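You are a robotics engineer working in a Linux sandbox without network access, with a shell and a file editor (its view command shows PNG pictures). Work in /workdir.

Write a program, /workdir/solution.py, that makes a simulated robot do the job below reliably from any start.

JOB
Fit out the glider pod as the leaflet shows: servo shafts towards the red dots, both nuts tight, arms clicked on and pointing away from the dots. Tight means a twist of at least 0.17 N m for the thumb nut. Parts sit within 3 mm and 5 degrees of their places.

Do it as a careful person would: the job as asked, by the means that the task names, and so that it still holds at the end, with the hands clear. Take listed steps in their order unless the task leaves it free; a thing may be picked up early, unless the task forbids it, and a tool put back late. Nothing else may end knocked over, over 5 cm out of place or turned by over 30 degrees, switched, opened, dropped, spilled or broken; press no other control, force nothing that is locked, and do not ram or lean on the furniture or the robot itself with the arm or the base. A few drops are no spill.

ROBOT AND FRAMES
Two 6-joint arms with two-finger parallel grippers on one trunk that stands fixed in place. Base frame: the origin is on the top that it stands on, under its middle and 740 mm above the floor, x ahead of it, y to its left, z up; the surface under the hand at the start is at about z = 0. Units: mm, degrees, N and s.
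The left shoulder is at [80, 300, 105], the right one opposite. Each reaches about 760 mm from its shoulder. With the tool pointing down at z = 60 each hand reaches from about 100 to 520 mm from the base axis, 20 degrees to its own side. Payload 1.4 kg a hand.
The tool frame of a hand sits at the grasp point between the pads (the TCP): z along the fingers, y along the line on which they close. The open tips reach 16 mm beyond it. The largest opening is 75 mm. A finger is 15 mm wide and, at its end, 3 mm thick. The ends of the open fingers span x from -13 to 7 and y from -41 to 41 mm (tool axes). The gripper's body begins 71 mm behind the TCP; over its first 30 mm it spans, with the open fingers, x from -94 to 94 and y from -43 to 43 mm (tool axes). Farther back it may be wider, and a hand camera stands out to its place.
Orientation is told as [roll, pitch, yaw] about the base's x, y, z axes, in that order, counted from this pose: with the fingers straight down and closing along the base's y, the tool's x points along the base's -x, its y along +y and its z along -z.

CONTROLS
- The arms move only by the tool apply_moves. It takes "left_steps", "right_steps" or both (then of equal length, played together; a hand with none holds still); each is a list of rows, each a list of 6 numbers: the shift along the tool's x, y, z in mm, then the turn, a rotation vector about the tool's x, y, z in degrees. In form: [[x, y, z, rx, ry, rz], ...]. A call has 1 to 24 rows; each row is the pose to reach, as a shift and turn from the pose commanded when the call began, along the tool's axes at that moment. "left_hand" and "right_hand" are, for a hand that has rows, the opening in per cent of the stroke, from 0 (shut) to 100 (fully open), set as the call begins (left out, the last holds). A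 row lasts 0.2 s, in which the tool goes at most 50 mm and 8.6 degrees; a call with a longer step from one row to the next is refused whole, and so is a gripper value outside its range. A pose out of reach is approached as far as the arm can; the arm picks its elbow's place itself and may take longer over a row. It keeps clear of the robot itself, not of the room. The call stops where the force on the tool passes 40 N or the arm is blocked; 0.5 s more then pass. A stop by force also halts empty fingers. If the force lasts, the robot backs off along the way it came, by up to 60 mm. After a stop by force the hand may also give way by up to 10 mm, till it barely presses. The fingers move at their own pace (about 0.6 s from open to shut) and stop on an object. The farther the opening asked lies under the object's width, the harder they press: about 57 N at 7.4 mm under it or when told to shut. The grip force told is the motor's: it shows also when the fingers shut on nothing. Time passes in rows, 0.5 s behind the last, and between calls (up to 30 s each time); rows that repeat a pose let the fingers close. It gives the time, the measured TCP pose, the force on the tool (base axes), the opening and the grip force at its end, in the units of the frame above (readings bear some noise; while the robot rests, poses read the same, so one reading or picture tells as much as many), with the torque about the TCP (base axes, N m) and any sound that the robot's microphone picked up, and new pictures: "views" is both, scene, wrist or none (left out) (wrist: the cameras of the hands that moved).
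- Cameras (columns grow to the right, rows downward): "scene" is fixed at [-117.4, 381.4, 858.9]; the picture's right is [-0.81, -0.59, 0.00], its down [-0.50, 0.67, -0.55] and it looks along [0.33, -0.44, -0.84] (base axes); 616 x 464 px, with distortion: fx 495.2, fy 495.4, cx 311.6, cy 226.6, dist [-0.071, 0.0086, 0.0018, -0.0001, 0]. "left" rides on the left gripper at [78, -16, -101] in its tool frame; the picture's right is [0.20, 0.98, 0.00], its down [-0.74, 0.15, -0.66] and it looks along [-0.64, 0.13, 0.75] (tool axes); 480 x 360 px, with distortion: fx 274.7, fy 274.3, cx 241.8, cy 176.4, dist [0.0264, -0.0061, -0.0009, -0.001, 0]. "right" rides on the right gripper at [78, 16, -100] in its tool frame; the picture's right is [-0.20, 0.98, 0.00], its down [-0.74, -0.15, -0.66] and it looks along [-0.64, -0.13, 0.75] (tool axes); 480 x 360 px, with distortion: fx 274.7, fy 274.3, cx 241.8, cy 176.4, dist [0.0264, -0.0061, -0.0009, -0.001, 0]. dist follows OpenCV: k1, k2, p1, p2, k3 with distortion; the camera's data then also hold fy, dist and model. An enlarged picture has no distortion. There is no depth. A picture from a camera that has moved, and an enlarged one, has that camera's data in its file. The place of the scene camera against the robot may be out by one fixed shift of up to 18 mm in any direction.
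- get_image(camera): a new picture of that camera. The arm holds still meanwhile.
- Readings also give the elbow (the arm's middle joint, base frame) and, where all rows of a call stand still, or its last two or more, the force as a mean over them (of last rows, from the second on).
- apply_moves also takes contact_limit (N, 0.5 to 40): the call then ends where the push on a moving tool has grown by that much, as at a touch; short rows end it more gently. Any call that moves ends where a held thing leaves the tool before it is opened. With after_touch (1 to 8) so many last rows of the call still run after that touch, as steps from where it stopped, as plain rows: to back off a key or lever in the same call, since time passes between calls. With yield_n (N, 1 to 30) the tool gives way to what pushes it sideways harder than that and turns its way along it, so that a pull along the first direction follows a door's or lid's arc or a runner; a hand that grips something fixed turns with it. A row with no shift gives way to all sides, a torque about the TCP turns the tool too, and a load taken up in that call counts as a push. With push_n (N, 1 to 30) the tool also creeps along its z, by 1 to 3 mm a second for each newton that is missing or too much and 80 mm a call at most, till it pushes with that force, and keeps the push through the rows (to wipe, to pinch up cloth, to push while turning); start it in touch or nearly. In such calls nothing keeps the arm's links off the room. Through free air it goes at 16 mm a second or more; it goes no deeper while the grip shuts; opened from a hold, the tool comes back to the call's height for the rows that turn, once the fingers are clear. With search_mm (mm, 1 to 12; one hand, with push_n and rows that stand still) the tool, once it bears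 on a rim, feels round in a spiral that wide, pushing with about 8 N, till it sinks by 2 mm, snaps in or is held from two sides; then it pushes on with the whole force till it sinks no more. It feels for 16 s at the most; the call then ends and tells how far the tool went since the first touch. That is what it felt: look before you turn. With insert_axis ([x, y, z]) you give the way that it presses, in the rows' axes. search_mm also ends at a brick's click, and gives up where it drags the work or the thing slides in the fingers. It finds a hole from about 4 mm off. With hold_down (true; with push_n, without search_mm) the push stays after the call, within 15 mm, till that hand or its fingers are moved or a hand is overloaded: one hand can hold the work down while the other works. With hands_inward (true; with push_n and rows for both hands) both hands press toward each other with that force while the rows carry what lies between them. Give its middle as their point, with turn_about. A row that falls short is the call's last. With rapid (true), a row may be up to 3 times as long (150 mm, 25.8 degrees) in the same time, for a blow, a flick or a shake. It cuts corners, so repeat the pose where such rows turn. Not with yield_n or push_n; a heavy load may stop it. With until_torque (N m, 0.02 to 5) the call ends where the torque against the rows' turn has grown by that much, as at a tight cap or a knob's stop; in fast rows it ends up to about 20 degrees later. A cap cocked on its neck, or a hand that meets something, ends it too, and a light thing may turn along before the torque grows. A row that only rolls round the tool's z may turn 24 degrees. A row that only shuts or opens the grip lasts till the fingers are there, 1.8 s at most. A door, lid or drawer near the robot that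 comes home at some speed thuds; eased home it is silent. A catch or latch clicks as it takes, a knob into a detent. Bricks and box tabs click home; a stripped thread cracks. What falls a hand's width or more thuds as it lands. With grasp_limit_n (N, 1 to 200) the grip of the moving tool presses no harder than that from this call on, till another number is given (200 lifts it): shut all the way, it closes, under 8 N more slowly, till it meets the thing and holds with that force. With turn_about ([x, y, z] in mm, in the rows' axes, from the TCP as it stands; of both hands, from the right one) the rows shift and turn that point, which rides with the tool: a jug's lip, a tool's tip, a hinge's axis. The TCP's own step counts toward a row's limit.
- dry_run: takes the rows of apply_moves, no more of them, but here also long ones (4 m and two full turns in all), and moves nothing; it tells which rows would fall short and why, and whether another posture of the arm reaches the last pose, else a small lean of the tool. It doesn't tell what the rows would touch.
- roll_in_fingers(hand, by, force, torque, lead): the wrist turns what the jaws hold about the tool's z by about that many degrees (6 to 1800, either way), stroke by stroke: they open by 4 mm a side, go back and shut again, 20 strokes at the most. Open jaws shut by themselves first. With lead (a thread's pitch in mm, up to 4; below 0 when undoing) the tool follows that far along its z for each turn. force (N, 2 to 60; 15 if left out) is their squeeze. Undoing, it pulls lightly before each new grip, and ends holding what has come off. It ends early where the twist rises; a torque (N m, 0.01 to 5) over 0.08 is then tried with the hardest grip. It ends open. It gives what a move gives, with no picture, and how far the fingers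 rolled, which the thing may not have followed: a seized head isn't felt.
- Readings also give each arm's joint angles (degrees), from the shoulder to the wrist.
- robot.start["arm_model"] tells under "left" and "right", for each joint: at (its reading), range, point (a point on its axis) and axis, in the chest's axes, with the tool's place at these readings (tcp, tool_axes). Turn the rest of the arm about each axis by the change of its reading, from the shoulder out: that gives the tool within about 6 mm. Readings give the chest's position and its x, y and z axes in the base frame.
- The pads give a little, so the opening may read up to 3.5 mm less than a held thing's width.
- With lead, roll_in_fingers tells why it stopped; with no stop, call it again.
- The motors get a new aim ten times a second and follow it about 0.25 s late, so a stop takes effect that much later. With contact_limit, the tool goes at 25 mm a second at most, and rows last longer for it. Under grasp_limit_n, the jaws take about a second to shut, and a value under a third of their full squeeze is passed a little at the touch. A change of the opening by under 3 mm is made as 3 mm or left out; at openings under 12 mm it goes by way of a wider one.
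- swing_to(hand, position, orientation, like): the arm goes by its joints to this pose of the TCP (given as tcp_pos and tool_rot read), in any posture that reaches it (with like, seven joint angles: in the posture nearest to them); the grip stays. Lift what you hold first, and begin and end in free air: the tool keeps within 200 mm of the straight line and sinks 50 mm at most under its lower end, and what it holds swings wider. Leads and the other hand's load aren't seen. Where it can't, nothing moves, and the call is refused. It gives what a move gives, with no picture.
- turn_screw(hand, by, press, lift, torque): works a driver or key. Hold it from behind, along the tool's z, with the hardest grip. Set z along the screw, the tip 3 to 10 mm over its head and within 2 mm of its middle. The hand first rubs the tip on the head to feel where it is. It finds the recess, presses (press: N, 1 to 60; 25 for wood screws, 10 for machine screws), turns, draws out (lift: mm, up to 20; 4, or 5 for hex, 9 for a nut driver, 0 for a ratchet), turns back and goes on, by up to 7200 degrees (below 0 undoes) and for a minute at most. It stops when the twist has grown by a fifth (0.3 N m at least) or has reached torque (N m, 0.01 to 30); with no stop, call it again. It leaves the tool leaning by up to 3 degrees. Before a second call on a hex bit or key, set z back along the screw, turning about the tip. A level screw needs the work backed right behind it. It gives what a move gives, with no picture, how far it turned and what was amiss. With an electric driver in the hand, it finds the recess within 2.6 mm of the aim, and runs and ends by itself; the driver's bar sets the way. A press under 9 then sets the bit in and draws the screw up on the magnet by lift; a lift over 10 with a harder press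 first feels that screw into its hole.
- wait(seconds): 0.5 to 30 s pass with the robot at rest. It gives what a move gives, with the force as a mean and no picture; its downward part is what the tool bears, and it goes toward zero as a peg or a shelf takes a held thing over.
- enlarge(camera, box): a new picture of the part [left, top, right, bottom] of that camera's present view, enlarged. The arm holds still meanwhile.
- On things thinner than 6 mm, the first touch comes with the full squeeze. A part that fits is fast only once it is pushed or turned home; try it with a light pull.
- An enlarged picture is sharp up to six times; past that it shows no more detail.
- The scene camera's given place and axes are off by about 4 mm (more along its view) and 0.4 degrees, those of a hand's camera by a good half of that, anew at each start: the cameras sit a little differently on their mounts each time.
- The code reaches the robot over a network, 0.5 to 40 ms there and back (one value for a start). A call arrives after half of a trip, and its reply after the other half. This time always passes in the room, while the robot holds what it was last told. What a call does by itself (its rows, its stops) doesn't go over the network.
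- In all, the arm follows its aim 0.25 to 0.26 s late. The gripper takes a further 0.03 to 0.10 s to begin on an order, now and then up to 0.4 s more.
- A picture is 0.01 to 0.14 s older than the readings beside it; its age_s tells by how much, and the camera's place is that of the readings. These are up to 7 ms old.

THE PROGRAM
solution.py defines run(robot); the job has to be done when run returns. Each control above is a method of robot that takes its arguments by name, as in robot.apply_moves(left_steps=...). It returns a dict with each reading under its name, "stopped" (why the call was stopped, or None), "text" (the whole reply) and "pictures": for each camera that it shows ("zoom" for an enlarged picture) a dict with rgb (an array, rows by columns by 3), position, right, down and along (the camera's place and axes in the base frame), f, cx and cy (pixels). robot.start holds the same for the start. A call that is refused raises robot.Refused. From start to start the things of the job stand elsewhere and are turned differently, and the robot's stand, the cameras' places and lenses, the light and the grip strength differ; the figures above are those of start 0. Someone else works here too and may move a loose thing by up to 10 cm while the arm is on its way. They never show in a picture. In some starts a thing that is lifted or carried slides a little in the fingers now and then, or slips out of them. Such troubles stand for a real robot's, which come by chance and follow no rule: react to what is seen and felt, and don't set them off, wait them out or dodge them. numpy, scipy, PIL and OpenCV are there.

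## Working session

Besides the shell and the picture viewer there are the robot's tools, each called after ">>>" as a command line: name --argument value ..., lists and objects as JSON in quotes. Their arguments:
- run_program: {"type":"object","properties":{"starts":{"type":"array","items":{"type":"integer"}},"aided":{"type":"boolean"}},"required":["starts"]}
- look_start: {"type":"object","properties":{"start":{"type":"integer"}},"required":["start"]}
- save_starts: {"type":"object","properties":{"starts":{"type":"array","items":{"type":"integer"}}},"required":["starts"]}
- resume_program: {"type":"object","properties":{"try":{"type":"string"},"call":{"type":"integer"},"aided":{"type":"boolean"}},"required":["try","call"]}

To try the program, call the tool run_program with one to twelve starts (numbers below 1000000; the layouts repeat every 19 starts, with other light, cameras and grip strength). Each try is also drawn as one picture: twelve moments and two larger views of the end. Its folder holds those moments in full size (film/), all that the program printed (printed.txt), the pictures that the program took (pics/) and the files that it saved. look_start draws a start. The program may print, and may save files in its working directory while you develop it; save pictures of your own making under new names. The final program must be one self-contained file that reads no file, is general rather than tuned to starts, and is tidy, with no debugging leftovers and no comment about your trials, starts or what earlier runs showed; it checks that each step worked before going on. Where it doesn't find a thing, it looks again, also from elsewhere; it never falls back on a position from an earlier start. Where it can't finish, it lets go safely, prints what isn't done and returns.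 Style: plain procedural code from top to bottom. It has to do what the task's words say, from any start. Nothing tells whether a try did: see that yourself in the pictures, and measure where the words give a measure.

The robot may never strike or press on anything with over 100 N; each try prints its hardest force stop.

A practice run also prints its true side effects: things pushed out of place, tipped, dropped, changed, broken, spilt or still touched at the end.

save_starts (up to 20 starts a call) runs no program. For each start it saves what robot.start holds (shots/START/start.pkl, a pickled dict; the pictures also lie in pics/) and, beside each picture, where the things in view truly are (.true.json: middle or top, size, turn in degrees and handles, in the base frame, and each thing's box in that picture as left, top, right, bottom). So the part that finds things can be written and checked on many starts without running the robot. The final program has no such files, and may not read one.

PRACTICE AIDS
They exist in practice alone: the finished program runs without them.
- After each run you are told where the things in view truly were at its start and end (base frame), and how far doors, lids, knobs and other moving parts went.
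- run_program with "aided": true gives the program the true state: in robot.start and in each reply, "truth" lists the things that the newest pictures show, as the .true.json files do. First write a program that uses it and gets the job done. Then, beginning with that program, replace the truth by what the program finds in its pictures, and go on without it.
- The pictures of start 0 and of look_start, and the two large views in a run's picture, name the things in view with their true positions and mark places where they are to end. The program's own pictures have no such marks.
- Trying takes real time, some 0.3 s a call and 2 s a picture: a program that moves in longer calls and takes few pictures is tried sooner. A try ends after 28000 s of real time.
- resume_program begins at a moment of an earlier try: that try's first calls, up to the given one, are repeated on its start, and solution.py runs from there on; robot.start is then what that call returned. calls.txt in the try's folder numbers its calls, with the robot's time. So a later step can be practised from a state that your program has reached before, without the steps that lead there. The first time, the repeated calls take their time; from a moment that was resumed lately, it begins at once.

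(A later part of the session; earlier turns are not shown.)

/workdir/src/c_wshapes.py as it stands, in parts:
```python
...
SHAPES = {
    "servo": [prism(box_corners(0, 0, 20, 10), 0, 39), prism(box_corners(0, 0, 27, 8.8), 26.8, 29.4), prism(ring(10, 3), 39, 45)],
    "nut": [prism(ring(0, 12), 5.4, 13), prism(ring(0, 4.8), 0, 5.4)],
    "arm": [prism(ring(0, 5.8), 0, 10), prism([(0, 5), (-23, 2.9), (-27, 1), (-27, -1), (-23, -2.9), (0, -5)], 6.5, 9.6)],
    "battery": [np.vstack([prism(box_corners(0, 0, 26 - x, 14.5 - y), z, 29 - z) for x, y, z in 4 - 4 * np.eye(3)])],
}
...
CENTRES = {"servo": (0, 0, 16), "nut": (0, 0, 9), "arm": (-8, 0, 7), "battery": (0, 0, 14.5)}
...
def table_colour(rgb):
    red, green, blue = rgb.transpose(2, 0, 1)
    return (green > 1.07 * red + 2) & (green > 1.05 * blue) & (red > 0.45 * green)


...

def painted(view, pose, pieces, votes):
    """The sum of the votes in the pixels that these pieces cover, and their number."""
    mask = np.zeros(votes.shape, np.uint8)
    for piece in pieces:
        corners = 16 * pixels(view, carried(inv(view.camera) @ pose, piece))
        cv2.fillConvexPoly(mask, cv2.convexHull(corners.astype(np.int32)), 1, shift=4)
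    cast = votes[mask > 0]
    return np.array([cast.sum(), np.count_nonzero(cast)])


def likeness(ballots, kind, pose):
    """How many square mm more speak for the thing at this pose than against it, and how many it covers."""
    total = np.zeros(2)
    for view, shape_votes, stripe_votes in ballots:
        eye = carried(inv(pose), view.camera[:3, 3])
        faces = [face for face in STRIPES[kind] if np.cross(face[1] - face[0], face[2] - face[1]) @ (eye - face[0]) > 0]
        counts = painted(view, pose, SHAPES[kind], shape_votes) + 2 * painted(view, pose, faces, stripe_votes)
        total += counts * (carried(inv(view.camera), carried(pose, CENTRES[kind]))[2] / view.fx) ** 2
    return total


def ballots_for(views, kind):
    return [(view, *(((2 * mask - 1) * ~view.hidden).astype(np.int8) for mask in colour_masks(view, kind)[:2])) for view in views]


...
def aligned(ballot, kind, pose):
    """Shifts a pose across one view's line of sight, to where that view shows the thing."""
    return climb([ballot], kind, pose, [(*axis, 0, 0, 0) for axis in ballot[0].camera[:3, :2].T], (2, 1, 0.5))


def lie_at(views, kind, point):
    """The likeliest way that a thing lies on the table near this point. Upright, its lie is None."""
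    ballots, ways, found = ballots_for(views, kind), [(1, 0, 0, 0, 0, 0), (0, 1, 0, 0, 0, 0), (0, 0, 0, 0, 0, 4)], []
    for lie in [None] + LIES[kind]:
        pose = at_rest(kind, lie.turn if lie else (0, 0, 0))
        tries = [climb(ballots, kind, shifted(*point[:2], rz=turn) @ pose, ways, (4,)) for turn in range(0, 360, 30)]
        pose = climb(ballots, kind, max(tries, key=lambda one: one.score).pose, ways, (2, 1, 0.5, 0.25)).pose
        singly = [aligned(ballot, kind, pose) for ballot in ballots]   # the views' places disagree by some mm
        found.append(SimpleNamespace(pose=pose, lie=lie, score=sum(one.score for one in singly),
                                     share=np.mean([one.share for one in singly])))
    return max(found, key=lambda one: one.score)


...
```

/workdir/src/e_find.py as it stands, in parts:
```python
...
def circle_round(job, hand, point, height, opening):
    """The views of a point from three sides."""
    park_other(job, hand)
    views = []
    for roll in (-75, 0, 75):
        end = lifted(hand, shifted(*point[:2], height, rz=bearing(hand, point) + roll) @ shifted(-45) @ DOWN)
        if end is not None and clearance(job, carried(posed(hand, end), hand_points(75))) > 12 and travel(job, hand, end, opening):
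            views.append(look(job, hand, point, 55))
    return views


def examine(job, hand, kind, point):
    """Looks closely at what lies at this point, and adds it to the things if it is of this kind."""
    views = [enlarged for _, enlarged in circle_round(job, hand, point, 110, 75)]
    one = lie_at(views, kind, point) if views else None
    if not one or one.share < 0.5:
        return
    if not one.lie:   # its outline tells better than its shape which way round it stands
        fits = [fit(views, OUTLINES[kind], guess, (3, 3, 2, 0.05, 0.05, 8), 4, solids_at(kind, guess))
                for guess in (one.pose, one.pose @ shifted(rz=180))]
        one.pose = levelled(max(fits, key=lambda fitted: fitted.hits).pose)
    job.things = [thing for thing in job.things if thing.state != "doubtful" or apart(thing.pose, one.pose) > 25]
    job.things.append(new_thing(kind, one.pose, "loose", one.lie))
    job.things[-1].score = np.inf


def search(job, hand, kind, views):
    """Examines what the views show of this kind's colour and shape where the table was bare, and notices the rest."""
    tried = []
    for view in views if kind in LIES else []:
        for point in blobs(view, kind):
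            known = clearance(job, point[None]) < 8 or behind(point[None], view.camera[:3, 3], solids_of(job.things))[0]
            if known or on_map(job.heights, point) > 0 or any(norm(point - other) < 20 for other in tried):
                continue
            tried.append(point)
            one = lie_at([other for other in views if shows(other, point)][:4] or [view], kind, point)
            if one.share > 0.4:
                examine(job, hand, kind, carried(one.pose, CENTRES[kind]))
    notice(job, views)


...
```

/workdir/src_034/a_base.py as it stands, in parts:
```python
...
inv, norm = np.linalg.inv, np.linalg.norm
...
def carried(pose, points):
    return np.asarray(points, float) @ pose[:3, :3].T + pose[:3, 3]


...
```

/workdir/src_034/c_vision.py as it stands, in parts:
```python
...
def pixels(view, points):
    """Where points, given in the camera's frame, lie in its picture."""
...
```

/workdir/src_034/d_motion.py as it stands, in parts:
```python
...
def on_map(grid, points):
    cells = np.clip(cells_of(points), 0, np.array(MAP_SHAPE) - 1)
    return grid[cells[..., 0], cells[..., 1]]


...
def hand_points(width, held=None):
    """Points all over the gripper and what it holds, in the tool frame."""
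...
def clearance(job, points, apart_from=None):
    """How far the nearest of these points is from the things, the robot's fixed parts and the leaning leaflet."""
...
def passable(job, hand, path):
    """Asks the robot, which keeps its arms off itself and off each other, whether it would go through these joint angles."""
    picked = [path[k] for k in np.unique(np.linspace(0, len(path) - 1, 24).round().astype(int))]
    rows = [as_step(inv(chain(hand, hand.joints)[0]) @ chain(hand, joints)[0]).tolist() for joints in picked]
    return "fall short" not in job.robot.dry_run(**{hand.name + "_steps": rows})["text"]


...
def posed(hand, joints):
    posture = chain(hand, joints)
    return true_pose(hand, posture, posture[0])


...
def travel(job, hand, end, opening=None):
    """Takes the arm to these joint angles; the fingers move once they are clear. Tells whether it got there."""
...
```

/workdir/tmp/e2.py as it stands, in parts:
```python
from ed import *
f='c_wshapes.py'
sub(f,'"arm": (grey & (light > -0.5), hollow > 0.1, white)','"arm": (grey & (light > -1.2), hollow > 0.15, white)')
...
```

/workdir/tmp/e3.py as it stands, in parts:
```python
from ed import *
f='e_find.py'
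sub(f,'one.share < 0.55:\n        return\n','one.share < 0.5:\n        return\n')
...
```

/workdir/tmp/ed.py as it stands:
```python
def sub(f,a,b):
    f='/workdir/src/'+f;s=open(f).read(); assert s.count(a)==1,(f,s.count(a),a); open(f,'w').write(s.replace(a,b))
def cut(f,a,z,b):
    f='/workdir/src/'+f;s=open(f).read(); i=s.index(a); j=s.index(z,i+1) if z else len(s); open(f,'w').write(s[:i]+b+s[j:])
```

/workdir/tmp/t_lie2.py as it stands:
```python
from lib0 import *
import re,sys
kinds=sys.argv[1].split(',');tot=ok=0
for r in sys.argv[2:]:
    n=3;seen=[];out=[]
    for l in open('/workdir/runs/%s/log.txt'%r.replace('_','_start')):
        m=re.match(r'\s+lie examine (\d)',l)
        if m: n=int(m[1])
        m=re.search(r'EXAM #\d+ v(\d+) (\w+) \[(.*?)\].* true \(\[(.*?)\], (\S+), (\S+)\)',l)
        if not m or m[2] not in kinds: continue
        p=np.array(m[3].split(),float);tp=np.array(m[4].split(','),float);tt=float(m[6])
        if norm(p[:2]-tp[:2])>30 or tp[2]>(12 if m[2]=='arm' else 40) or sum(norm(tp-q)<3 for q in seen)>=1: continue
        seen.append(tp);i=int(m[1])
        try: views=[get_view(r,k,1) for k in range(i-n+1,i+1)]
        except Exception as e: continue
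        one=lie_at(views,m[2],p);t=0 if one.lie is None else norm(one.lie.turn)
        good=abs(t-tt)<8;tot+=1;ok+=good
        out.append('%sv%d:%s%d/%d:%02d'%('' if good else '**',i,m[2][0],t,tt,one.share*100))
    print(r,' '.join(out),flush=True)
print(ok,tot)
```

View /workdir/tmp/a.png

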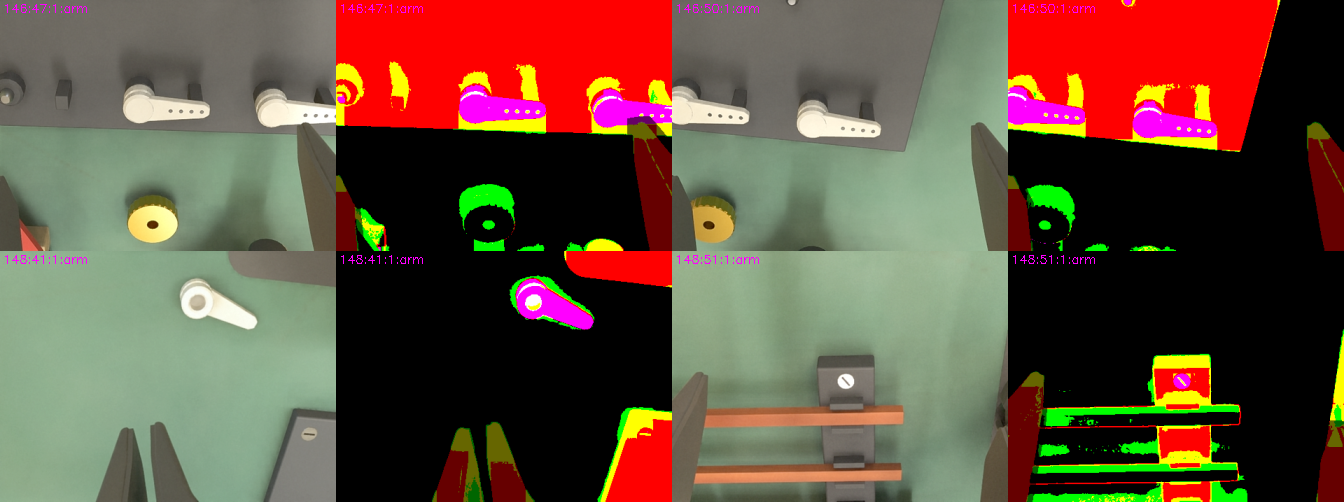

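```bash
cd /workdir/tmp && cat > e4.py <<'EOF'
from ed import *
f='c_wshapes.py'
cut(f,'def painted','def likeness','''def silhouette(view, pose, pieces):
    mask = np.zeros(view.rgb.shape[:2], np.uint8)
    for piece in pieces:
        corners = 16 * pixels(view, carried(inv(view.camera) @ pose, piece))
        cv2.fillConvexPoly(mask, cv2.convexHull(corners.astype(np.int32)), 1, shift=4)
    return mask


def painted(view, pose, pieces, votes):
    """The sum of the votes in the pixels that these pieces cover, and their number."""
    cast = votes[silhouette(view, pose, pieces) > 0]
    return np.array([cast.sum(), np.count_nonzero(cast)])


def bare_round(view, kind, pose):
    """The share of a thing's surroundings that is bare table."""
    near, far = (cv2.dilate(silhouette(view, pose, SHAPES[kind]), np.ones((round(view.fx * share) * 2 + 1,) * 2, np.uint8))
                 for share in (0.008, 0.03))
    around = (far > near) & ~view.hidden
    return table_colour(view.rgb)[around].sum() / max(around.sum(), 1)


''')
sub(f,'''        found.append(SimpleNamespace(pose=pose, lie=lie, score=sum(one.score for one in singly),
                                     share=np.mean([one.share for one in singly])))
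''','''        bare = np.mean([bare_round(view, kind, one.pose) for view, one in zip(views, singly)])
        found.append(SimpleNamespace(pose=pose, lie=lie, score=sum(one.score for one in singly),
                                     share=np.mean([one.share for one in singly]) * (bare > 0.6)))
''')
sub(f,'''Upright, its lie is None."""''','''Upright, its lie is None.

    What doesn't lie free, with the table showing round it, gets no share.
    """''')
f='e_find.py'
sub(f,'''    if not one or one.share < 0.5:
''','''    if not one or one.share < (0.55 if one.lie else 0.3) or on_map(job.heights, carried(one.pose, CENTRES[kind])) > 0:
''')
sub(f,'if one.share > 0.4:','if one.share > 0.3:')
sub(f,'''        if end is not None and clearance(job, carried(posed(hand, end), hand_points(75))) > 12 and travel(job, hand, end, opening):
''','''        if end is None or clearance(job, carried(posed(hand, end), hand_points(75))) < 12:
            continue
        if passable(job, hand, np.linspace(hand.joints, end, 7)[1:]) and travel(job, hand, end, opening):
''')
EOF
python e4.py; python - <<'EOF'
s=open('t_lie2.py').read()
s=s.replace("if norm(p[:2]-tp[:2])>30 or tp[2]>(12 if m[2]=='arm' else 40) or sum(norm(tp-q)<3 for q in seen)>=1: continue\n        seen.append(tp)","false=norm(p[:2]-tp[:2])>35 or tp[2]>(12 if m[2]=='arm' else 40)\n        if sum(norm(p-q)<5 for q in seen)>=1: continue\n        seen.append(p)")
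s=s.replace("good=abs(t-tt)<8;","bare=np.mean([bare_round(v,m[2],aligned(b,m[2],one.pose).pose) for v,b in zip(views,ballots_for(views,m[2]))]);good=one.share<.3 if false else abs(t-tt)<8 and one.share>.3;")
s=s.replace("'%sv%d:%s%d/%d:%02d'%('' if good else '**',i,m[2][0],t,tt,one.share*100)","'%sv%d:%s%d/%d:%02d:b%02d'%(('' if good else '**')+'F'*int(false),i,m[2][0],t,tt,one.share*100,bare*100)")
open('t_lie2.py','w').write(s)
EOF
export OMP_NUM_THREADS=1; (python t_lie2.py arm,nut,servo,battery 037_146 037_148 037_141 > o1.txt 2>&1 &  python t_lie2.py arm,nut,servo,battery 035_146 035_117 034_141 034_144 > o2.txt 2>&1; wait); cat o1.txt o2.txt
```

```text
037_146 v44:a0/0:98:b100 Fv47:a180/0:00:b10 Fv50:a180/0:00:b02 Fv64:a180/0:00:b05 Fv67:a180/0:00:b12 v76:a180/179:99:b100 Fv79:a180/0:00:b08 Fv90:a180/0:00:b04 Fv93:a180/0:00:b26 v101:a0/0:97:b100 v116:a0/0:97:b100 v125:a16/16:98:b99 v133:a16/16:98:b100 v142:s0/0:66:b100 v150:s90/90:78:b100 v157:s90/90:83:b99 v164:s0/0:54:b100 **v173:s90/107:77:b82
037_148 v41:a180/179:98:b98 **Fv51:a0/0:71:b61 Fv70:a180/0:00:b57 Fv154:a16/0:00:b30 Fv200:a0/0:00:b00 Fv241:a16/0:00:b31 Fv250:a180/0:00:b00 v314:s90/90:81:b100 v322:s90/90:83:b100 v337:s0/0:46:b100 v354:s90/90:79:b100 v362:s90/90:76:b100 v369:s0/0:67:b100 v378:s0/0:59:b94
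037_141 v42:a180/179:98:b98 Fv89:a180/179:00:b20 v159:s90/86:76:b73 v166:s90/90:84:b99 v173:s0/0:74:b100 v187:s90/90:84:b100 v203:s0/0:75:b100 v212:s90/90:83:b87
38 40
035_146 v44:a16/16:99:b100 Fv47:a180/0:00:b11 Fv50:a180/0:00:b10 v59:a90/90:87:b100 v70:a90/90:85:b100 v78:a0/0:99:b100 Fv85:a180/0:00:b15 v147:n180/180:98:b100 v154:n180/180:98:b100 v175:n180/180:95:b100 v182:n90/90:95:b100 v189:n90/90:95:b100 v196:n90/90:92:b100 v203:n0/0:98:b100 v222:n90/90:95:b100
035_117 v44:a16/16:99:b100 v52:a16/16:99:b100 v69:a90/90:90:b82 v87:a90/90:95:b100 v154:a0/6:98:b100 v178:n180/180:98:b100 v187:n180/180:92:b100 v195:n90/90:86:b99 v202:n90/90:94:b100 v209:n0/0:97:b100 v218:n0/0:97:b100
034_141 v44:s165/164:63:b88 v62:s90/90:81:b91 **v69:s90/164:85:b88 **v72:s90/164:84:b88 v79:s0/0:68:b100 v100:s90/90:85:b100 v103:s165/164:65:b99 v111:s0/0:74:b100 v227:n180/180:94:b100 v234:n180/180:97:b99 Fv329:a0/0:00:b09 **Fv332:a16/0:97:b100 **Fv350:a0/0:91:b70 Fv353:a16/0:00:b58 **Fv356:a90/0:85:b100 Fv359:a180/0:00:b17 Fv366:a16/0:00:b58 Fv381:a180/0:06:b60 **Fv384:a90/0:86:b99 Fv387:a0/0:25:b70 Fv387:a0/0:00:b00 **Fv395:a16/0:98:b100 **Fv406:a90/0:88:b99 Fv408:a90/0:00:b00 Fv414:a180/0:00:b33 Fv424:a90/0:00:b04 Fv427:a16/0:00:b53 Fv430:a180/0:00:b30 **Fv444:a0/0:97:b100 **Fv462:a90/0:90:b100 Fv465:a90/0:00:b00 **Fv477:a90/0:81:b100 Fv499:a16/0:00:b57 **Fv517:a90/0:82:b100 Fv524:a90/0:00:b00 Fv527:a90/0:00:b56 **Fv542:a90/0:88:b100 **Fv549:a90/0:84:b100 Fv559:a90/0:00:b00 **Fv567:a180/0:98:b100 **Fv574:a180/0:96:b100 Fv577:a90/0:00:b01 **Fv586:b0/0:81:b100
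034_144 v44:s0/0:59:b99 v60:s90/90:84:b100 v77:s90/90:84:b100 v84:s0/0:69:b100 Fv210:n180/180:00:b01 Fv218:n0/180:00:b00 Fv225:n180/180:00:b00 Fv248:n0/180:00:b00 Fv261:n0/180:00:b00 Fv270:n0/180:00:b00 Fv312:n0/180:00:b00 v379:a180/179:99:b100 Fv382:a90/0:00:b57 Fv396:a16/0:00:b00 **Fv399:a0/0:46:b60 **Fv402:a16/0:45:b63 Fv405:a0/0:00:b00 v417:a180/179:98:b100 Fv420:a0/179:00:b14 v427:a180/179:99:b100 v450:a180/179:98:b100 Fv453:a90/0:00:b55 Fv466:a90/0:00:b51 Fv473:a0/179:00:b09 v476:a180/179:99:b100 v486:a180/179:98:b100 v499:a180/179:99:b100 v509:a180/179:98:b100 Fv512:a0/179:00:b58 Fv515:a90/179:00:b57 Fv525:a90/0:00:b54 v528:a180/179:99:b100 v541:a180/179:99:b100 Fv544:a16/179:00:b22 Fv547:a180/0:-28:b70 Fv557:a0/179:00:b56 Fv576:a0/179:00:b11 v586:a16/16:99:b100 v602:a16/16:99:b100 Fv605:a16/16:00:b53 Fv657:a90/0:00:b57 **Fv705:a0/0:62:b63 v810:b0/0:79:b100
92 112
```

```bash
cd /workdir && sed -i 's/(bare > 0.6))/(bare > 0.72))/' src/c_wshapes.py && ./dev.sh && cat dev.sh tmp/sm.py
```

```text
1896 solution.py
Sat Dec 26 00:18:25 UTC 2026
#!/bin/bash
# dev.sh [RUN CALL]: builds the logging version, optionally resuming from a checkpoint
cd /workdir
if [ -n "$1" ]; then echo "RESUME=('$1',$2)" > src/x_res.py; else echo "RESUME=None" > src/x_res.py; fi
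./build.sh src/x_dev.py src/x_exp.py src/x_res.py; date
# sm.py RUN : one-line-per-event summary of the troubles in each try
import glob,re,sys,os
for d in sorted(glob.glob(f'/workdir/runs/{sys.argv[1]}_start*'),key=lambda s:int(s.split('start')[1])):
    L=open(d+'/log.txt').read().split('\n');out=[];lined=0
    for l in L:
        w=l.split()
        if l.startswith('WAY'): out.append(' |%s%s%s%s%s'%(w[2][0],w[1],w[3][0].upper(),'' if w[5]=='0' else '/'+w[5],'' if w[6]=='True' else ' relay'));lined=0;shut=0
        elif ' lined ' in l:
            lined+=1
            if 'False' in l: out.append('LINE!')
            elif lined>1: out.append('re')
        elif 'shut dz' in l:
            shut+=1
            if shut>1: out.append('g')
        elif re.search('(pick|enter|click|screw|in_place|again) False',l): out.append(re.search('(pick|enter|click|screw|in_place|again) False',l)[1].upper()+'!')
        elif 'STOP' in l and 'torque grew' not in l: out.append('STOP(%s %s)'%(w[0],re.sub(r'.*?hand\): ','',l,count=1)[:48]))
        elif 'leant' in l: out.append('LEANT'+w[0])
        elif 'heard' in l and 'snap' not in l: out.append('H(%s)'%re.search('heard:? (.{0,20})',l)[1])
        elif 'survey' in l and out: out.append('survey')
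    print(d.split('start')[1],open(d+'/printed.txt').read().strip()[-90:].replace('\n',' '),'::',' '.join(out)[:int(sys.argv[2]) if len(sys.argv)>2 else 520])
```

>>> run_program --starts '[200,201,202,203,204,205,206,207,208,209,210,211]'

```text
start 200: the program ran to its end; ended at 1249 s after 1148 calls; force stops 0; side effects: none; picture: runs/038_start200/film.png
truly, at the start (base frame, mm): standard servo middle [350.0, 331.0, 23.0], turned -117.0 degrees; standard servo middle [397.0, 216.0, 23.0], turned 125.0 degrees; standard servo middle [546.0, 315.0, 23.0], turned -169.0 degrees; clamp frame middle [414.0, -35.0, 18.0], turned -90.0 degrees; receiver battery middle [267.0, 314.0, 15.0], turned -20.0 degrees; servo arm middle [282.0, -193.0, 21.0], turned -90.0 degrees; servo arm middle [334.0, -193.0, 21.0], turned -90.0 degrees; servo arm middle [386.0, -193.0, 21.0], turned -90.0 degrees; thumb nut middle [271.0, -335.0, 7.0], turned 26.0 degrees; thumb nut middle [475.0, -190.0, 7.0], turned -93.0 degrees; top spar middle [394.0, 393.0, 15.0], turned 0.0 degrees; top spar middle [394.0, 424.0, 15.0], turned 0.0 degrees; trailing edge strip middle [394.0, 455.0, 18.0], turned 0.0 degrees; leading edge strip middle [394.0, 486.0, 20.0], turned 0.0 degrees; slotted spar middle [394.0, 517.0, 19.0], turned 0.0 degrees; slotted spar middle [394.0, 548.0, 19.0], turned 0.0 degrees
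truly, at the end (base frame, mm): standard servo middle [285.0, 5.0, 53.0], turned -90.0 degrees; standard servo middle [285.0, 95.0, 53.0], turned -90.0 degrees; standard servo middle [285.0, 50.0, 53.0], turned -90.0 degrees; clamp frame middle [286.0, 50.0, 60.0], turned -90.0 degrees; receiver battery middle [285.0, 203.0, 57.0], turned -90.0 degrees; servo arm middle [285.0, 95.0, 76.0], turned -90.0 degrees; servo arm middle [285.0, 50.0, 76.0], turned -90.0 degrees; servo arm middle [285.0, 5.0, 76.0], turned -89.0 degrees; thumb nut middle [285.0, -40.0, 69.0], turned -77.0 degrees; thumb nut middle [285.0, 140.0, 69.0], turned 162.0 degrees; top spar middle [394.0, 393.0, 15.0], turned 0.0 degrees; top spar middle [394.0, 424.0, 15.0], turned 0.0 degrees; trailing edge strip middle [394.0, 455.0, 18.0], turned 0.0 degrees; leading edge strip middle [394.0, 486.0, 20.0], turned 0.0 degrees; slotted spar middle [394.0, 517.0, 19.0], turned 0.0 degrees; slotted spar middle [394.0, 548.0, 19.0], turned 0.0 degrees
The pod is fitted out.

start 201: the program ran to its end; ended at 1140 s after 854 calls; force stops 0; side effects: none; picture: runs/038_start201/film.png
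truly, at the start (base frame, mm): standard servo middle [355.0, 378.0, 23.0], turned -128.0 degrees; standard servo middle [438.0, 341.0, 23.0], turned -5.0 degrees; standard servo middle [472.0, 127.0, 23.0], turned 4.0 degrees; clamp frame middle [414.0, 15.0, 18.0], turned -90.0 degrees; receiver battery middle [391.0, 184.0, 15.0], turned -105.0 degrees; servo arm middle [282.0, -143.0, 21.0], turned -90.0 degrees; servo arm middle [334.0, -143.0, 21.0], turned -90.0 degrees; servo arm middle [386.0, -143.0, 21.0], turned -90.0 degrees; thumb nut middle [335.0, -179.0, 15.0], turned -165.0 degrees; top spar middle [394.0, 443.0, 15.0], turned 0.0 degrees; top spar middle [394.0, 474.0, 15.0], turned 0.0 degrees; trailing edge strip middle [394.0, 505.0, 18.0], turned 0.0 degrees; leading edge strip middle [394.0, 536.0, 20.0], turned 0.0 degrees; slotted spar middle [394.0, 567.0, 19.0], turned 0.0 degrees; glider leaflet middle [654.0, 115.0, 133.0], turned -90.0 degrees; slotted spar middle [394.0, 598.0, 19.0], turned 0.0 degrees
truly, at the end (base frame, mm): standard servo middle [285.0, 100.0, 53.0], turned -90.0 degrees; standard servo middle [285.0, 145.0, 53.0], turned -90.0 degrees; standard servo middle [285.0, 55.0, 53.0], turned -90.0 degrees; clamp frame middle [286.0, 100.0, 60.0], turned -90.0 degrees; receiver battery middle [285.0, 252.0, 57.0], turned 90.0 degrees; servo arm middle [285.0, 145.0, 76.0], turned -90.0 degrees; servo arm middle [285.0, 100.0, 76.0], turned -90.0 degrees; servo arm middle [285.0, 55.0, 76.0], turned -89.0 degrees; thumb nut middle [285.0, 10.0, 69.0], turned -102.0 degrees; thumb nut middle [285.0, 190.0, 69.0], turned 151.0 degrees; top spar middle [394.0, 443.0, 15.0], turned 0.0 degrees; top spar middle [394.0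, 474.0, 15.0], turned 0.0 degrees; trailing edge strip middle [394.0, 505.0, 18.0], turned 0.0 degrees; leading edge strip middle [394.0, 536.0, 20.0], turned 0.0 degrees; slotted spar middle [394.0, 567.0, 19.0], turned 0.0 degrees; slotted spar middle [394.0, 598.0, 19.0], turned 0.0 degrees
The pod is fitted out.

start 202: the program ran to its end; ended at 1506 s after 1377 calls; force stops 0; side effects: none; picture: runs/038_start202/film.png
truly, at the start (base frame, mm): standard servo middle [440.0, 201.0, 23.0], turned -95.0 degrees; standard servo middle [474.0, 320.0, 23.0], turned -139.0 degrees; standard servo middle [101.0, 48.0, 23.0], turned -68.0 degrees; clamp frame middle [414.0, 15.0, 18.0], turned -90.0 degrees; receiver battery middle [492.0, -66.0, 15.0], turned 27.0 degrees; servo arm middle [282.0, -143.0, 21.0], turned -90.0 degrees; servo arm middle [334.0, -143.0, 21.0], turned -90.0 degrees; servo arm middle [386.0, -143.0, 21.0], turned -90.0 degrees; thumb nut middle [149.0, -111.0, 7.0], turned -177.0 degrees; thumb nut middle [498.0, -146.0, 7.0], turned -54.0 degrees; top spar middle [394.0, 443.0, 15.0], turned 0.0 degrees; top spar middle [394.0, 474.0, 15.0], turned 0.0 degrees; trailing edge strip middle [394.0, 505.0, 18.0], turned 0.0 degrees; leading edge strip middle [394.0, 536.0, 20.0], turned 0.0 degrees; slotted spar middle [394.0, 567.0, 19.0], turned 0.0 degrees; slotted spar middle [394.0, 598.0, 19.0], turned 0.0 degrees
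truly, at the end (base frame, mm): standard servo middle [285.0, 55.0, 53.0], turned -90.0 degrees; standard servo middle [285.0, 100.0, 53.0], turned -90.0 degrees; standard servo middle [285.0, 145.0, 53.0], turned -90.0 degrees; clamp frame middle [286.0, 99.0, 60.0], turned -90.0 degrees; receiver battery middle [286.0, 251.0, 57.0], turned 90.0 degrees; servo arm middle [285.0, 145.0, 76.0], turned -90.0 degrees; servo arm middle [285.0, 100.0, 76.0], turned -89.0 degrees; servo arm middle [285.0, 55.0, 76.0], turned -89.0 degrees; thumb nut middle [285.0, 190.0, 69.0], turned -87.0 degrees; thumb nut middle [285.0, 10.0, 69.0], turned -135.0 degrees; top spar middle [394.0, 443.0, 15.0], turned 0.0 degrees; top spar middle [394.0, 474.0, 15.0], turned 0.0 degrees; trailing edge strip middle [394.0, 505.0, 18.0], turned 0.0 degrees; leading edge strip middle [394.0, 536.0, 20.0], turned 0.0 degrees; slotted spar middle [394.0, 567.0, 19.0], turned 0.0 degrees; slotted spar middle [394.0, 598.0, 19.0], turned 0.0 degrees
The pod is fitted out.

start 203: the program ran to its end; ended at 1215 s after 1032 calls; force stops 0; side effects: none; picture: runs/038_start203/film.png
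truly, at the start (base frame, mm): standard servo middle [323.0, 294.0, 23.0], turned 1.0 degrees; standard servo middle [480.0, 20.0, 23.0], turned -157.0 degrees; standard servo middle [389.0, 197.0, 23.0], turned -15.0 degrees; clamp frame middle [414.0, -35.0, 18.0], turned -90.0 degrees; receiver battery middle [452.0, 181.0, 15.0], turned 108.0 degrees; servo arm middle [282.0, -193.0, 21.0], turned -90.0 degrees; servo arm middle [334.0, -193.0, 21.0], turned -90.0 degrees; servo arm middle [386.0, -193.0, 21.0], turned -90.0 degrees; thumb nut middle [411.0, -247.0, 15.0], turned 14.0 degrees; thumb nut middle [336.0, -123.0, 7.0], turned 151.0 degrees; top spar middle [394.0, 393.0, 15.0], turned 0.0 degrees; top spar middle [394.0, 424.0, 15.0], turned 0.0 degrees; trailing edge strip middle [394.0, 455.0, 18.0], turned 0.0 degrees; leading edge strip middle [394.0, 486.0, 20.0], turned 0.0 degrees; slotted spar middle [394.0, 517.0, 19.0], turned 0.0 degrees; slotted spar middle [394.0, 548.0, 19.0], turned 0.0 degrees
truly, at the end (base frame, mm): standard servo middle [285.0, 95.0, 53.0], turned -90.0 degrees; standard servo middle [285.0, 50.0, 53.0], turned -90.0 degrees; standard servo middle [285.0, 5.0, 53.0], turned -90.0 degrees; clamp frame middle [286.0, 49.0, 60.0], turned -90.0 degrees; receiver battery middle [285.0, 203.0, 57.0], turned -90.0 degrees; servo arm middle [285.0, 95.0, 76.0], turned -90.0 degrees; servo arm middle [285.0, 50.0, 76.0], turned -91.0 degrees; servo arm middle [284.0, 5.0, 76.0], turned -90.0 degrees; thumb nut middle [285.0, 140.0, 69.0], turned -127.0 degrees; thumb nut middle [285.0, -40.0, 69.0], turned -161.0 degrees; top spar middle [394.0, 393.0, 15.0], turned 0.0 degrees; top spar middle [394.0, 424.0,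 15.0], turned 0.0 degrees; trailing edge strip middle [394.0, 455.0, 18.0], turned 0.0 degrees; leading edge strip middle [394.0, 486.0, 20.0], turned 0.0 degrees; slotted spar middle [394.0, 517.0, 19.0], turned 0.0 degrees; slotted spar middle [394.0, 548.0, 19.0], turned 0.0 degrees
The pod is fitted out.

start 204: the program ran to its end; ended at 1384 s after 1381 calls; force stops 0; side effects: none; picture: runs/038_start204/film.png
truly, at the start (base frame, mm): standard servo middle [294.0, 269.0, 23.0], turned -69.0 degrees; standard servo middle [398.0, 82.0, 23.0], turned -25.0 degrees; standard servo middle [349.0, -248.0, 23.0], turned 105.0 degrees; clamp frame middle [314.0, -85.0, 18.0], turned -90.0 degrees; receiver battery middle [405.0, 218.0, 15.0], turned 173.0 degrees; servo arm middle [182.0, -243.0, 21.0], turned -90.0 degrees; servo arm middle [234.0, -243.0, 21.0], turned -90.0 degrees; servo arm middle [286.0, -243.0, 21.0], turned -90.0 degrees; thumb nut middle [227.0, -306.0, 15.0], turned 144.0 degrees; top spar middle [294.0, 343.0, 15.0], turned 0.0 degrees; top spar middle [294.0, 374.0, 15.0], turned 0.0 degrees; trailing edge strip middle [294.0, 405.0, 18.0], turned 0.0 degrees; leading edge strip middle [294.0, 436.0, 20.0], turned 0.0 degrees; slotted spar middle [294.0, 467.0, 19.0], turned 0.0 degrees; slotted spar middle [294.0, 498.0, 19.0], turned 0.0 degrees; glider leaflet middle [538.0, -63.0, 133.0], turned -90.0 degrees
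truly, at the end (base frame, mm): standard servo middle [185.0, -45.0, 53.0], turned -90.0 degrees; standard servo middle [185.0, 45.0, 53.0], turned -90.0 degrees; standard servo middle [185.0, 0.0, 53.0], turned -90.0 degrees; clamp frame middle [185.0, 0.0, 60.0], turned -90.0 degrees; receiver battery middle [186.0, 152.0, 57.0], turned 90.0 degrees; servo arm middle [184.0, -45.0, 76.0], turned -90.0 degrees; servo arm middle [185.0, 0.0, 76.0], turned -89.0 degrees; servo arm middle [185.0, 45.0, 76.0], turned -89.0 degrees; thumb nut middle [185.0, 90.0, 69.0], turned -109.0 degrees; thumb nut middle [185.0, -90.0, 69.0], turned -140.0 degrees; top spar middle [294.0, 374.0, 15.0], turned 0.0 degrees; trailing edge strip middle [294.0, 405.0, 18.0], turned 0.0 degrees; top spar middle [294.0, 343.0, 15.0], turned 0.0 degrees; leading edge strip middle [294.0, 436.0, 20.0], turned 0.0 degrees; glider leaflet middle [538.0, -63.0, 133.0], turned -90.0 degrees
The pod is fitted out.

start 205: the program ran to its end; ended at 1121 s after 830 calls; force stops 0; side effects: none; picture: runs/038_start205/film.png
truly, at the start (base frame, mm): standard servo middle [254.0, -94.0, 23.0], turned 7.0 degrees; standard servo middle [390.0, 26.0, 23.0], turned -77.0 degrees; standard servo middle [397.0, -142.0, 23.0], turned 43.0 degrees; clamp frame middle [314.0, -135.0, 18.0], turned -90.0 degrees; receiver battery middle [310.0, 74.0, 15.0], turned -171.0 degrees; servo arm middle [182.0, -293.0, 21.0], turned -90.0 degrees; servo arm middle [234.0, -293.0, 21.0], turned -90.0 degrees; servo arm middle [286.0, -293.0, 21.0], turned -90.0 degrees; thumb nut middle [365.0, -339.0, 7.0], turned -3.0 degrees; thumb nut middle [377.0, -219.0, 7.0], turned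 94.0 degrees; top spar middle [294.0, 293.0, 15.0], turned 0.0 degrees; top spar middle [294.0, 324.0, 15.0], turned 0.0 degrees; trailing edge strip middle [294.0, 355.0, 18.0], turned 0.0 degrees; leading edge strip middle [294.0, 386.0, 20.0], turned 0.0 degrees; slotted spar middle [294.0, 417.0, 19.0], turned 0.0 degrees; slotted spar middle [294.0, 448.0, 19.0], turned 0.0 degrees
truly, at the end (base frame, mm): standard servo middle [185.0, -5.0, 53.0], turned -90.0 degrees; standard servo middle [185.0, -95.0, 53.0], turned -90.0 degrees; standard servo middle [185.0, -50.0, 53.0], turned -90.0 degrees; clamp frame middle [185.0, -49.0, 60.0], turned -90.0 degrees; receiver battery middle [185.0, 103.0, 57.0], turned 90.0 degrees; servo arm middle [184.0, -4.0, 76.0], turned -91.0 degrees; servo arm middle [184.0, -50.0, 76.0], turned -89.0 degrees; servo arm middle [184.0, -95.0, 76.0], turned -89.0 degrees; thumb nut middle [185.0, -140.0, 69.0], turned 140.0 degrees; thumb nut middle [185.0, 40.0, 69.0], turned -130.0 degrees; trailing edge strip middle [294.0, 355.0, 18.0], turned 0.0 degrees; top spar middle [294.0, 324.0, 15.0], turned 0.0 degrees; top spar middle [294.0, 293.0, 15.0], turned 0.0 degrees; glider leaflet middle [543.0, -80.0, 133.0], turned -90.0 degrees
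The pod is fitted out.

start 206: the program ran to its end; ended at 1405 s after 1122 calls; force stops 0; side effects: none; picture: runs/038_start206/film.png
truly, at the start (base frame, mm): standard servo middle [435.0, 14.0, 23.0], turned -8.0 degrees; standard servo middle [508.0, 136.0, 23.0], turned -23.0 degrees; standard servo middle [380.0, 176.0, 23.0], turned -162.0 degrees; clamp frame middle [414.0, -135.0, 18.0], turned -90.0 degrees; receiver battery middle [483.0, 239.0, 15.0], turned 20.0 degrees; servo arm middle [282.0, -293.0, 21.0], turned -90.0 degrees; servo arm middle [334.0, -293.0, 21.0], turned -90.0 degrees; servo arm middle [386.0, -293.0, 21.0], turned -90.0 degrees; thumb nut middle [207.0, -399.0, 7.0], turned 122.0 degrees; thumb nut middle [467.0, -303.0, 7.0], turned 161.0 degrees; top spar middle [394.0, 293.0, 15.0], turned 0.0 degrees; top spar middle [394.0, 324.0, 15.0], turned 0.0 degrees; trailing edge strip middle [394.0, 355.0, 18.0], turned 0.0 degrees; leading edge strip middle [394.0, 386.0, 20.0], turned 0.0 degrees; slotted spar middle [394.0, 417.0, 19.0], turned 0.0 degrees; slotted spar middle [394.0, 448.0, 19.0], turned 0.0 degrees
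truly, at the end (base frame, mm): standard servo middle [285.0, -5.0, 53.0], turned -90.0 degrees; standard servo middle [285.0, -50.0, 53.0], turned -90.0 degrees; standard servo middle [285.0, -95.0, 53.0], turned -90.0 degrees; clamp frame middle [286.0, -49.0, 60.0], turned 90.0 degrees; receiver battery middle [285.0, 102.0, 57.0], turned -90.0 degrees; servo arm middle [285.0, -4.0, 76.0], turned -91.0 degrees; servo arm middle [285.0, -50.0, 76.0], turned -90.0 degrees; servo arm middle [285.0, -95.0, 76.0], turned -90.0 degrees; thumb nut middle [285.0, -140.0, 69.0], turned -171.0 degrees; thumb nut middle [285.0, 40.0, 69.0], turned -180.0 degrees; trailing edge strip middle [394.0, 355.0, 18.0], turned 0.0 degrees; leading edge strip middle [394.0, 386.0, 20.0], turned 0.0 degrees; top spar middle [394.0, 324.0, 15.0], turned 0.0 degrees; slotted spar middle [394.0, 417.0, 19.0], turned 0.0 degrees; top spar middle [394.0, 293.0, 15.0], turned 0.0 degrees; slotted spar middle [394.0, 448.0, 19.0], turned 0.0 degrees
The pod is fitted out.

start 207: the program ran to its end; ended at 939 s after 776 calls; force stops 0; side effects: none; picture: runs/038_start207/film.png
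truly, at the start (base frame, mm): standard servo middle [256.0, 293.0, 23.0], turned 45.0 degrees; standard servo middle [258.0, 108.0, 23.0], turned 21.0 degrees; standard servo middle [320.0, 121.0, 23.0], turned -161.0 degrees; clamp frame middle [314.0, -85.0, 18.0], turned -90.0 degrees; receiver battery middle [290.0, 211.0, 15.0], turned -170.0 degrees; servo arm middle [182.0, -243.0, 21.0], turned -90.0 degrees; servo arm middle [234.0, -243.0, 21.0], turned -90.0 degrees; servo arm middle [286.0, -243.0, 21.0], turned -90.0 degrees; thumb nut middle [121.0, -199.0, 7.0], turned -40.0 degrees; thumb nut middle [129.0, -355.0, 7.0], turned 127.0 degrees; top spar middle [294.0, 343.0, 15.0], turned 0.0 degrees; top spar middle [294.0, 374.0, 15.0], turned 0.0 degrees; trailing edge strip middle [294.0, 405.0, 18.0], turned 0.0 degrees; leading edge strip middle [294.0, 436.0, 20.0], turned 0.0 degrees; slotted spar middle [294.0, 467.0, 19.0], turned 0.0 degrees; slotted spar middle [294.0, 498.0, 19.0], turned 0.0 degrees
truly, at the end (base frame, mm): standard servo middle [185.0, 0.0, 53.0], turned -90.0 degrees; standard servo middle [185.0, 45.0, 53.0], turned -90.0 degrees; standard servo middle [185.0, -45.0, 53.0], turned -90.0 degrees; clamp frame middle [185.0, 1.0, 60.0], turned -90.0 degrees; receiver battery middle [290.0, 211.0, 15.0], turned -170.0 degrees; servo arm middle [286.0, -243.0, 21.0], turned -90.0 degrees; thumb nut middle [185.0, -90.0, 69.0], turned -20.0 degrees; thumb nut middle [129.0, -355.0, 7.0], turned 127.0 degrees; top spar middle [294.0, 374.0, 15.0], turned 0.0 degrees; trailing edge strip middle [294.0, 405.0, 18.0], turned 0.0 degrees; top spar middle [294.0, 343.0, 15.0], turned 0.0 degrees; leading edge strip middle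 [294.0, 436.0, 20.0], turned 0.0 degrees; slotted spar middle [294.0, 467.0, 19.0], turned 0.0 degrees; slotted spar middle [294.0, 498.0, 19.0], turned 0.0 degrees; wing joiner rod middle [367.0, 625.0, 24.0], turned -90.0 degrees; glider leaflet middle [527.0, 70.0, 133.0], turned -96.0 degrees
Stopped: no nut is to be found within reach. Not fitted: nut (1), arm (3), battery (1).

start 208: the program ran to its end; ended at 1206 s after 1180 calls; force stops 0; side effects: none; picture: runs/038_start208/film.png
truly, at the start (base frame, mm): standard servo middle [479.0, 274.0, 23.0], turned -33.0 degrees; standard servo middle [448.0, 53.0, 23.0], turned 102.0 degrees; standard servo middle [348.0, 233.0, 23.0], turned -174.0 degrees; clamp frame middle [414.0, -85.0, 18.0], turned -90.0 degrees; receiver battery middle [494.0, -7.0, 15.0], turned -125.0 degrees; servo arm middle [282.0, -243.0, 21.0], turned -90.0 degrees; servo arm middle [334.0, -243.0, 21.0], turned -90.0 degrees; servo arm middle [386.0, -243.0, 21.0], turned -90.0 degrees; thumb nut middle [206.0, -199.0, 7.0], turned 34.0 degrees; thumb nut middle [268.0, -281.0, 15.0], turned -109.0 degrees; top spar middle [394.0, 343.0, 15.0], turned 0.0 degrees; top spar middle [394.0, 374.0, 15.0], turned 0.0 degrees; trailing edge strip middle [394.0, 405.0, 18.0], turned 0.0 degrees; leading edge strip middle [394.0, 436.0, 20.0], turned 0.0 degrees; slotted spar middle [394.0, 467.0, 19.0], turned 0.0 degrees; slotted spar middle [394.0, 498.0, 19.0], turned 0.0 degrees
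truly, at the end (base frame, mm): standard servo middle [285.0, 0.0, 53.0], turned -90.0 degrees; standard servo middle [285.0, 45.0, 53.0], turned -90.0 degrees; standard servo middle [285.0, -45.0, 53.0], turned -90.0 degrees; clamp frame middle [286.0, 0.0, 60.0], turned -90.0 degrees; receiver battery middle [285.0, 153.0, 57.0], turned -90.0 degrees; servo arm middle [285.0, 45.0, 76.0], turned -89.0 degrees; servo arm middle [285.0, 0.0, 76.0], turned -90.0 degrees; servo arm middle [285.0, -45.0, 76.0], turned -89.0 degrees; thumb nut middle [285.0, -90.0, 69.0], turned -85.0 degrees; thumb nut middle [285.0, 90.0, 69.0], turned 97.0 degrees; top spar middle [394.0, 374.0, 15.0], turned 0.0 degrees; trailing edge strip middle [394.0, 405.0, 18.0], turned 0.0 degrees; top spar middle [394.0, 343.0, 15.0], turned 0.0 degrees; leading edge strip middle [394.0, 436.0, 20.0], turned 0.0 degrees; slotted spar middle [394.0, 467.0, 19.0], turned 0.0 degrees; slotted spar middle [394.0, 498.0, 19.0], turned 0.0 degrees
The pod is fitted out.

start 209: the program ran to its end; ended at 1359 s after 1256 calls; force stops 0; side effects: none; picture: runs/038_start209/film.png
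truly, at the start (base frame, mm): standard servo middle [398.0, -132.0, 23.0], turned -71.0 degrees; standard servo middle [324.0, 120.0, 23.0], turned 137.0 degrees; clamp frame middle [314.0, -85.0, 18.0], turned -90.0 degrees; receiver battery middle [245.0, 281.0, 15.0], turned -135.0 degrees; servo arm middle [182.0, -243.0, 21.0], turned -90.0 degrees; servo arm middle [234.0, -243.0, 21.0], turned -90.0 degrees; servo arm middle [286.0, -243.0, 21.0], turned -90.0 degrees; thumb nut middle [404.0, -300.0, 7.0], turned 134.0 degrees; thumb nut middle [226.0, -365.0, 7.0], turned -72.0 degrees; top spar middle [294.0, 343.0, 15.0], turned 0.0 degrees; top spar middle [294.0, 374.0, 15.0], turned 0.0 degrees; trailing edge strip middle [294.0, 405.0, 18.0], turned 0.0 degrees; leading edge strip middle [294.0, 436.0, 20.0], turned 0.0 degrees; slotted spar middle [294.0, 467.0, 19.0], turned 0.0 degrees; slotted spar middle [294.0, 498.0, 19.0], turned 0.0 degrees; glider leaflet middle [543.0, -30.0, 133.0], turned -90.0 degrees
truly, at the end (base frame, mm): standard servo middle [185.0, 45.0, 53.0], turned -90.0 degrees; standard servo middle [185.0, -45.0, 53.0], turned -90.0 degrees; standard servo middle [185.0, 0.0, 53.0], turned -90.0 degrees; clamp frame middle [375.0, -327.0, 2.0], turned -70.0 degrees; receiver battery middle [184.0, 152.0, 57.0], turned 90.0 degrees; servo arm middle [184.0, -45.0, 76.0], turned -89.0 degrees; servo arm middle [184.0, 45.0, 76.0], turned -89.0 degrees; servo arm middle [185.0, 0.0, 76.0], turned -89.0 degrees; thumb nut middle [185.0, 90.0, 69.0], turned 153.0 degrees; thumb nut middle [185.0, -90.0, 69.0], turned 61.0 degrees; top spar middle [294.0, 374.0, 15.0], turned 0.0 degrees; trailing edge strip middle [294.0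, 405.0, 18.0], turned 0.0 degrees; top spar middle [294.0, 343.0, 15.0], turned 0.0 degrees; leading edge strip middle [294.0, 436.0, 20.0], turned 0.0 degrees; slotted spar middle [294.0, 467.0, 19.0], turned 0.0 degrees; slotted spar middle [294.0, 498.0, 19.0], turned 0.0 degrees
The pod is fitted out.

start 210: the program ran to its end; ended at 1178 s after 1003 calls; force stops 0; side effects: none; picture: runs/038_start210/film.png
truly, at the start (base frame, mm): standard servo middle [464.0, 234.0, 23.0], turned 32.0 degrees; standard servo middle [395.0, 51.0, 23.0], turned -107.0 degrees; standard servo middle [419.0, 136.0, 23.0], turned -106.0 degrees; clamp frame middle [414.0, -85.0, 18.0], turned -90.0 degrees; receiver battery middle [397.0, 225.0, 15.0], turned 45.0 degrees; servo arm middle [282.0, -243.0, 21.0], turned -90.0 degrees; servo arm middle [334.0, -243.0, 21.0], turned -90.0 degrees; servo arm middle [386.0, -243.0, 21.0], turned -90.0 degrees; thumb nut middle [483.0, -55.0, 7.0], turned 13.0 degrees; thumb nut middle [243.0, -318.0, 7.0], turned -38.0 degrees; top spar middle [394.0, 343.0, 15.0], turned 0.0 degrees; top spar middle [394.0, 374.0, 15.0], turned 0.0 degrees; trailing edge strip middle [394.0, 405.0, 18.0], turned 0.0 degrees; leading edge strip middle [394.0, 436.0, 20.0], turned 0.0 degrees; slotted spar middle [394.0, 467.0, 19.0], turned 0.0 degrees; slotted spar middle [394.0, 498.0, 19.0], turned 0.0 degrees
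truly, at the end (base frame, mm): standard servo middle [285.0, 45.0, 53.0], turned -90.0 degrees; standard servo middle [285.0, 0.0, 53.0], turned -90.0 degrees; standard servo middle [285.0, -45.0, 53.0], turned -90.0 degrees; clamp frame middle [286.0, 1.0, 60.0], turned -90.0 degrees; receiver battery middle [285.0, 152.0, 57.0], turned -90.0 degrees; servo arm middle [285.0, 45.0, 76.0], turned -90.0 degrees; servo arm middle [285.0, 0.0, 76.0], turned -90.0 degrees; servo arm middle [285.0, -45.0, 76.0], turned -89.0 degrees; thumb nut middle [285.0, 90.0, 69.0], turned -178.0 degrees; thumb nut middle [285.0, -90.0, 69.0], turned -74.0 degrees; top spar middle [394.0, 374.0, 15.0], turned 0.0 degrees; trailing edge strip middle [394.0, 405.0, 18.0], turned 0.0 degrees; top spar middle [394.0, 343.0, 15.0], turned 0.0 degrees; leading edge strip middle [394.0, 436.0, 20.0], turned 0.0 degrees; slotted spar middle [394.0, 467.0, 19.0], turned 0.0 degrees; slotted spar middle [394.0, 498.0, 19.0], turned 0.0 degrees
The pod is fitted out.

start 211: the program ran to its end; ended at 1666 s after 1344 calls; force stops 0; side effects: none; picture: runs/038_start211/film.png
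truly, at the start (base frame, mm): standard servo middle [388.0, 82.0, 23.0], turned 47.0 degrees; standard servo middle [323.0, 241.0, 23.0], turned -85.0 degrees; standard servo middle [341.0, -197.0, 23.0], turned -41.0 degrees; clamp frame middle [414.0, -85.0, 18.0], turned -90.0 degrees; receiver battery middle [511.0, 268.0, 15.0], turned -158.0 degrees; servo arm middle [282.0, -243.0, 21.0], turned -90.0 degrees; servo arm middle [334.0, -243.0, 21.0], turned -90.0 degrees; servo arm middle [386.0, -243.0, 21.0], turned -90.0 degrees; thumb nut middle [191.0, -229.0, 7.0], turned 152.0 degrees; thumb nut middle [472.0, -175.0, 7.0], turned -85.0 degrees; top spar middle [394.0, 343.0, 15.0], turned 0.0 degrees; top spar middle [394.0, 374.0, 15.0], turned 0.0 degrees; trailing edge strip middle [394.0, 405.0, 18.0], turned 0.0 degrees; leading edge strip middle [394.0, 436.0, 20.0], turned 0.0 degrees; slotted spar middle [394.0, 467.0, 19.0], turned 0.0 degrees; slotted spar middle [394.0, 498.0, 19.0], turned 0.0 degrees
truly, at the end (base frame, mm): standard servo middle [285.0, 0.0, 53.0], turned -90.0 degrees; standard servo middle [285.0, 45.0, 53.0], turned -90.0 degrees; standard servo middle [285.0, -45.0, 53.0], turned -90.0 degrees; clamp frame middle [285.0, -1.0, 60.0], turned -90.0 degrees; receiver battery middle [285.0, 153.0, 57.0], turned 90.0 degrees; servo arm middle [285.0, 0.0, 76.0], turned -91.0 degrees; servo arm middle [285.0, -45.0, 76.0], turned -91.0 degrees; servo arm middle [284.0, 45.0, 76.0], turned -90.0 degrees; thumb nut middle [285.0, -90.0, 69.0], turned 84.0 degrees; thumb nut middle [285.0, 90.0, 69.0], turned 85.0 degrees; top spar middle [394.0, 374.0, 15.0], turned 0.0 degrees; top spar middle [394.0, 343.0, 15.0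], turned 0.0 degrees; trailing edge strip middle [394.0, 405.0, 18.0], turned 0.0 degrees; leading edge strip middle [394.0, 436.0, 20.0], turned 0.0 degrees; slotted spar middle [394.0, 467.0, 19.0], turned 0.0 degrees; slotted spar middle [394.0, 498.0, 19.0], turned 0.0 degrees
The pod is fitted out.
```

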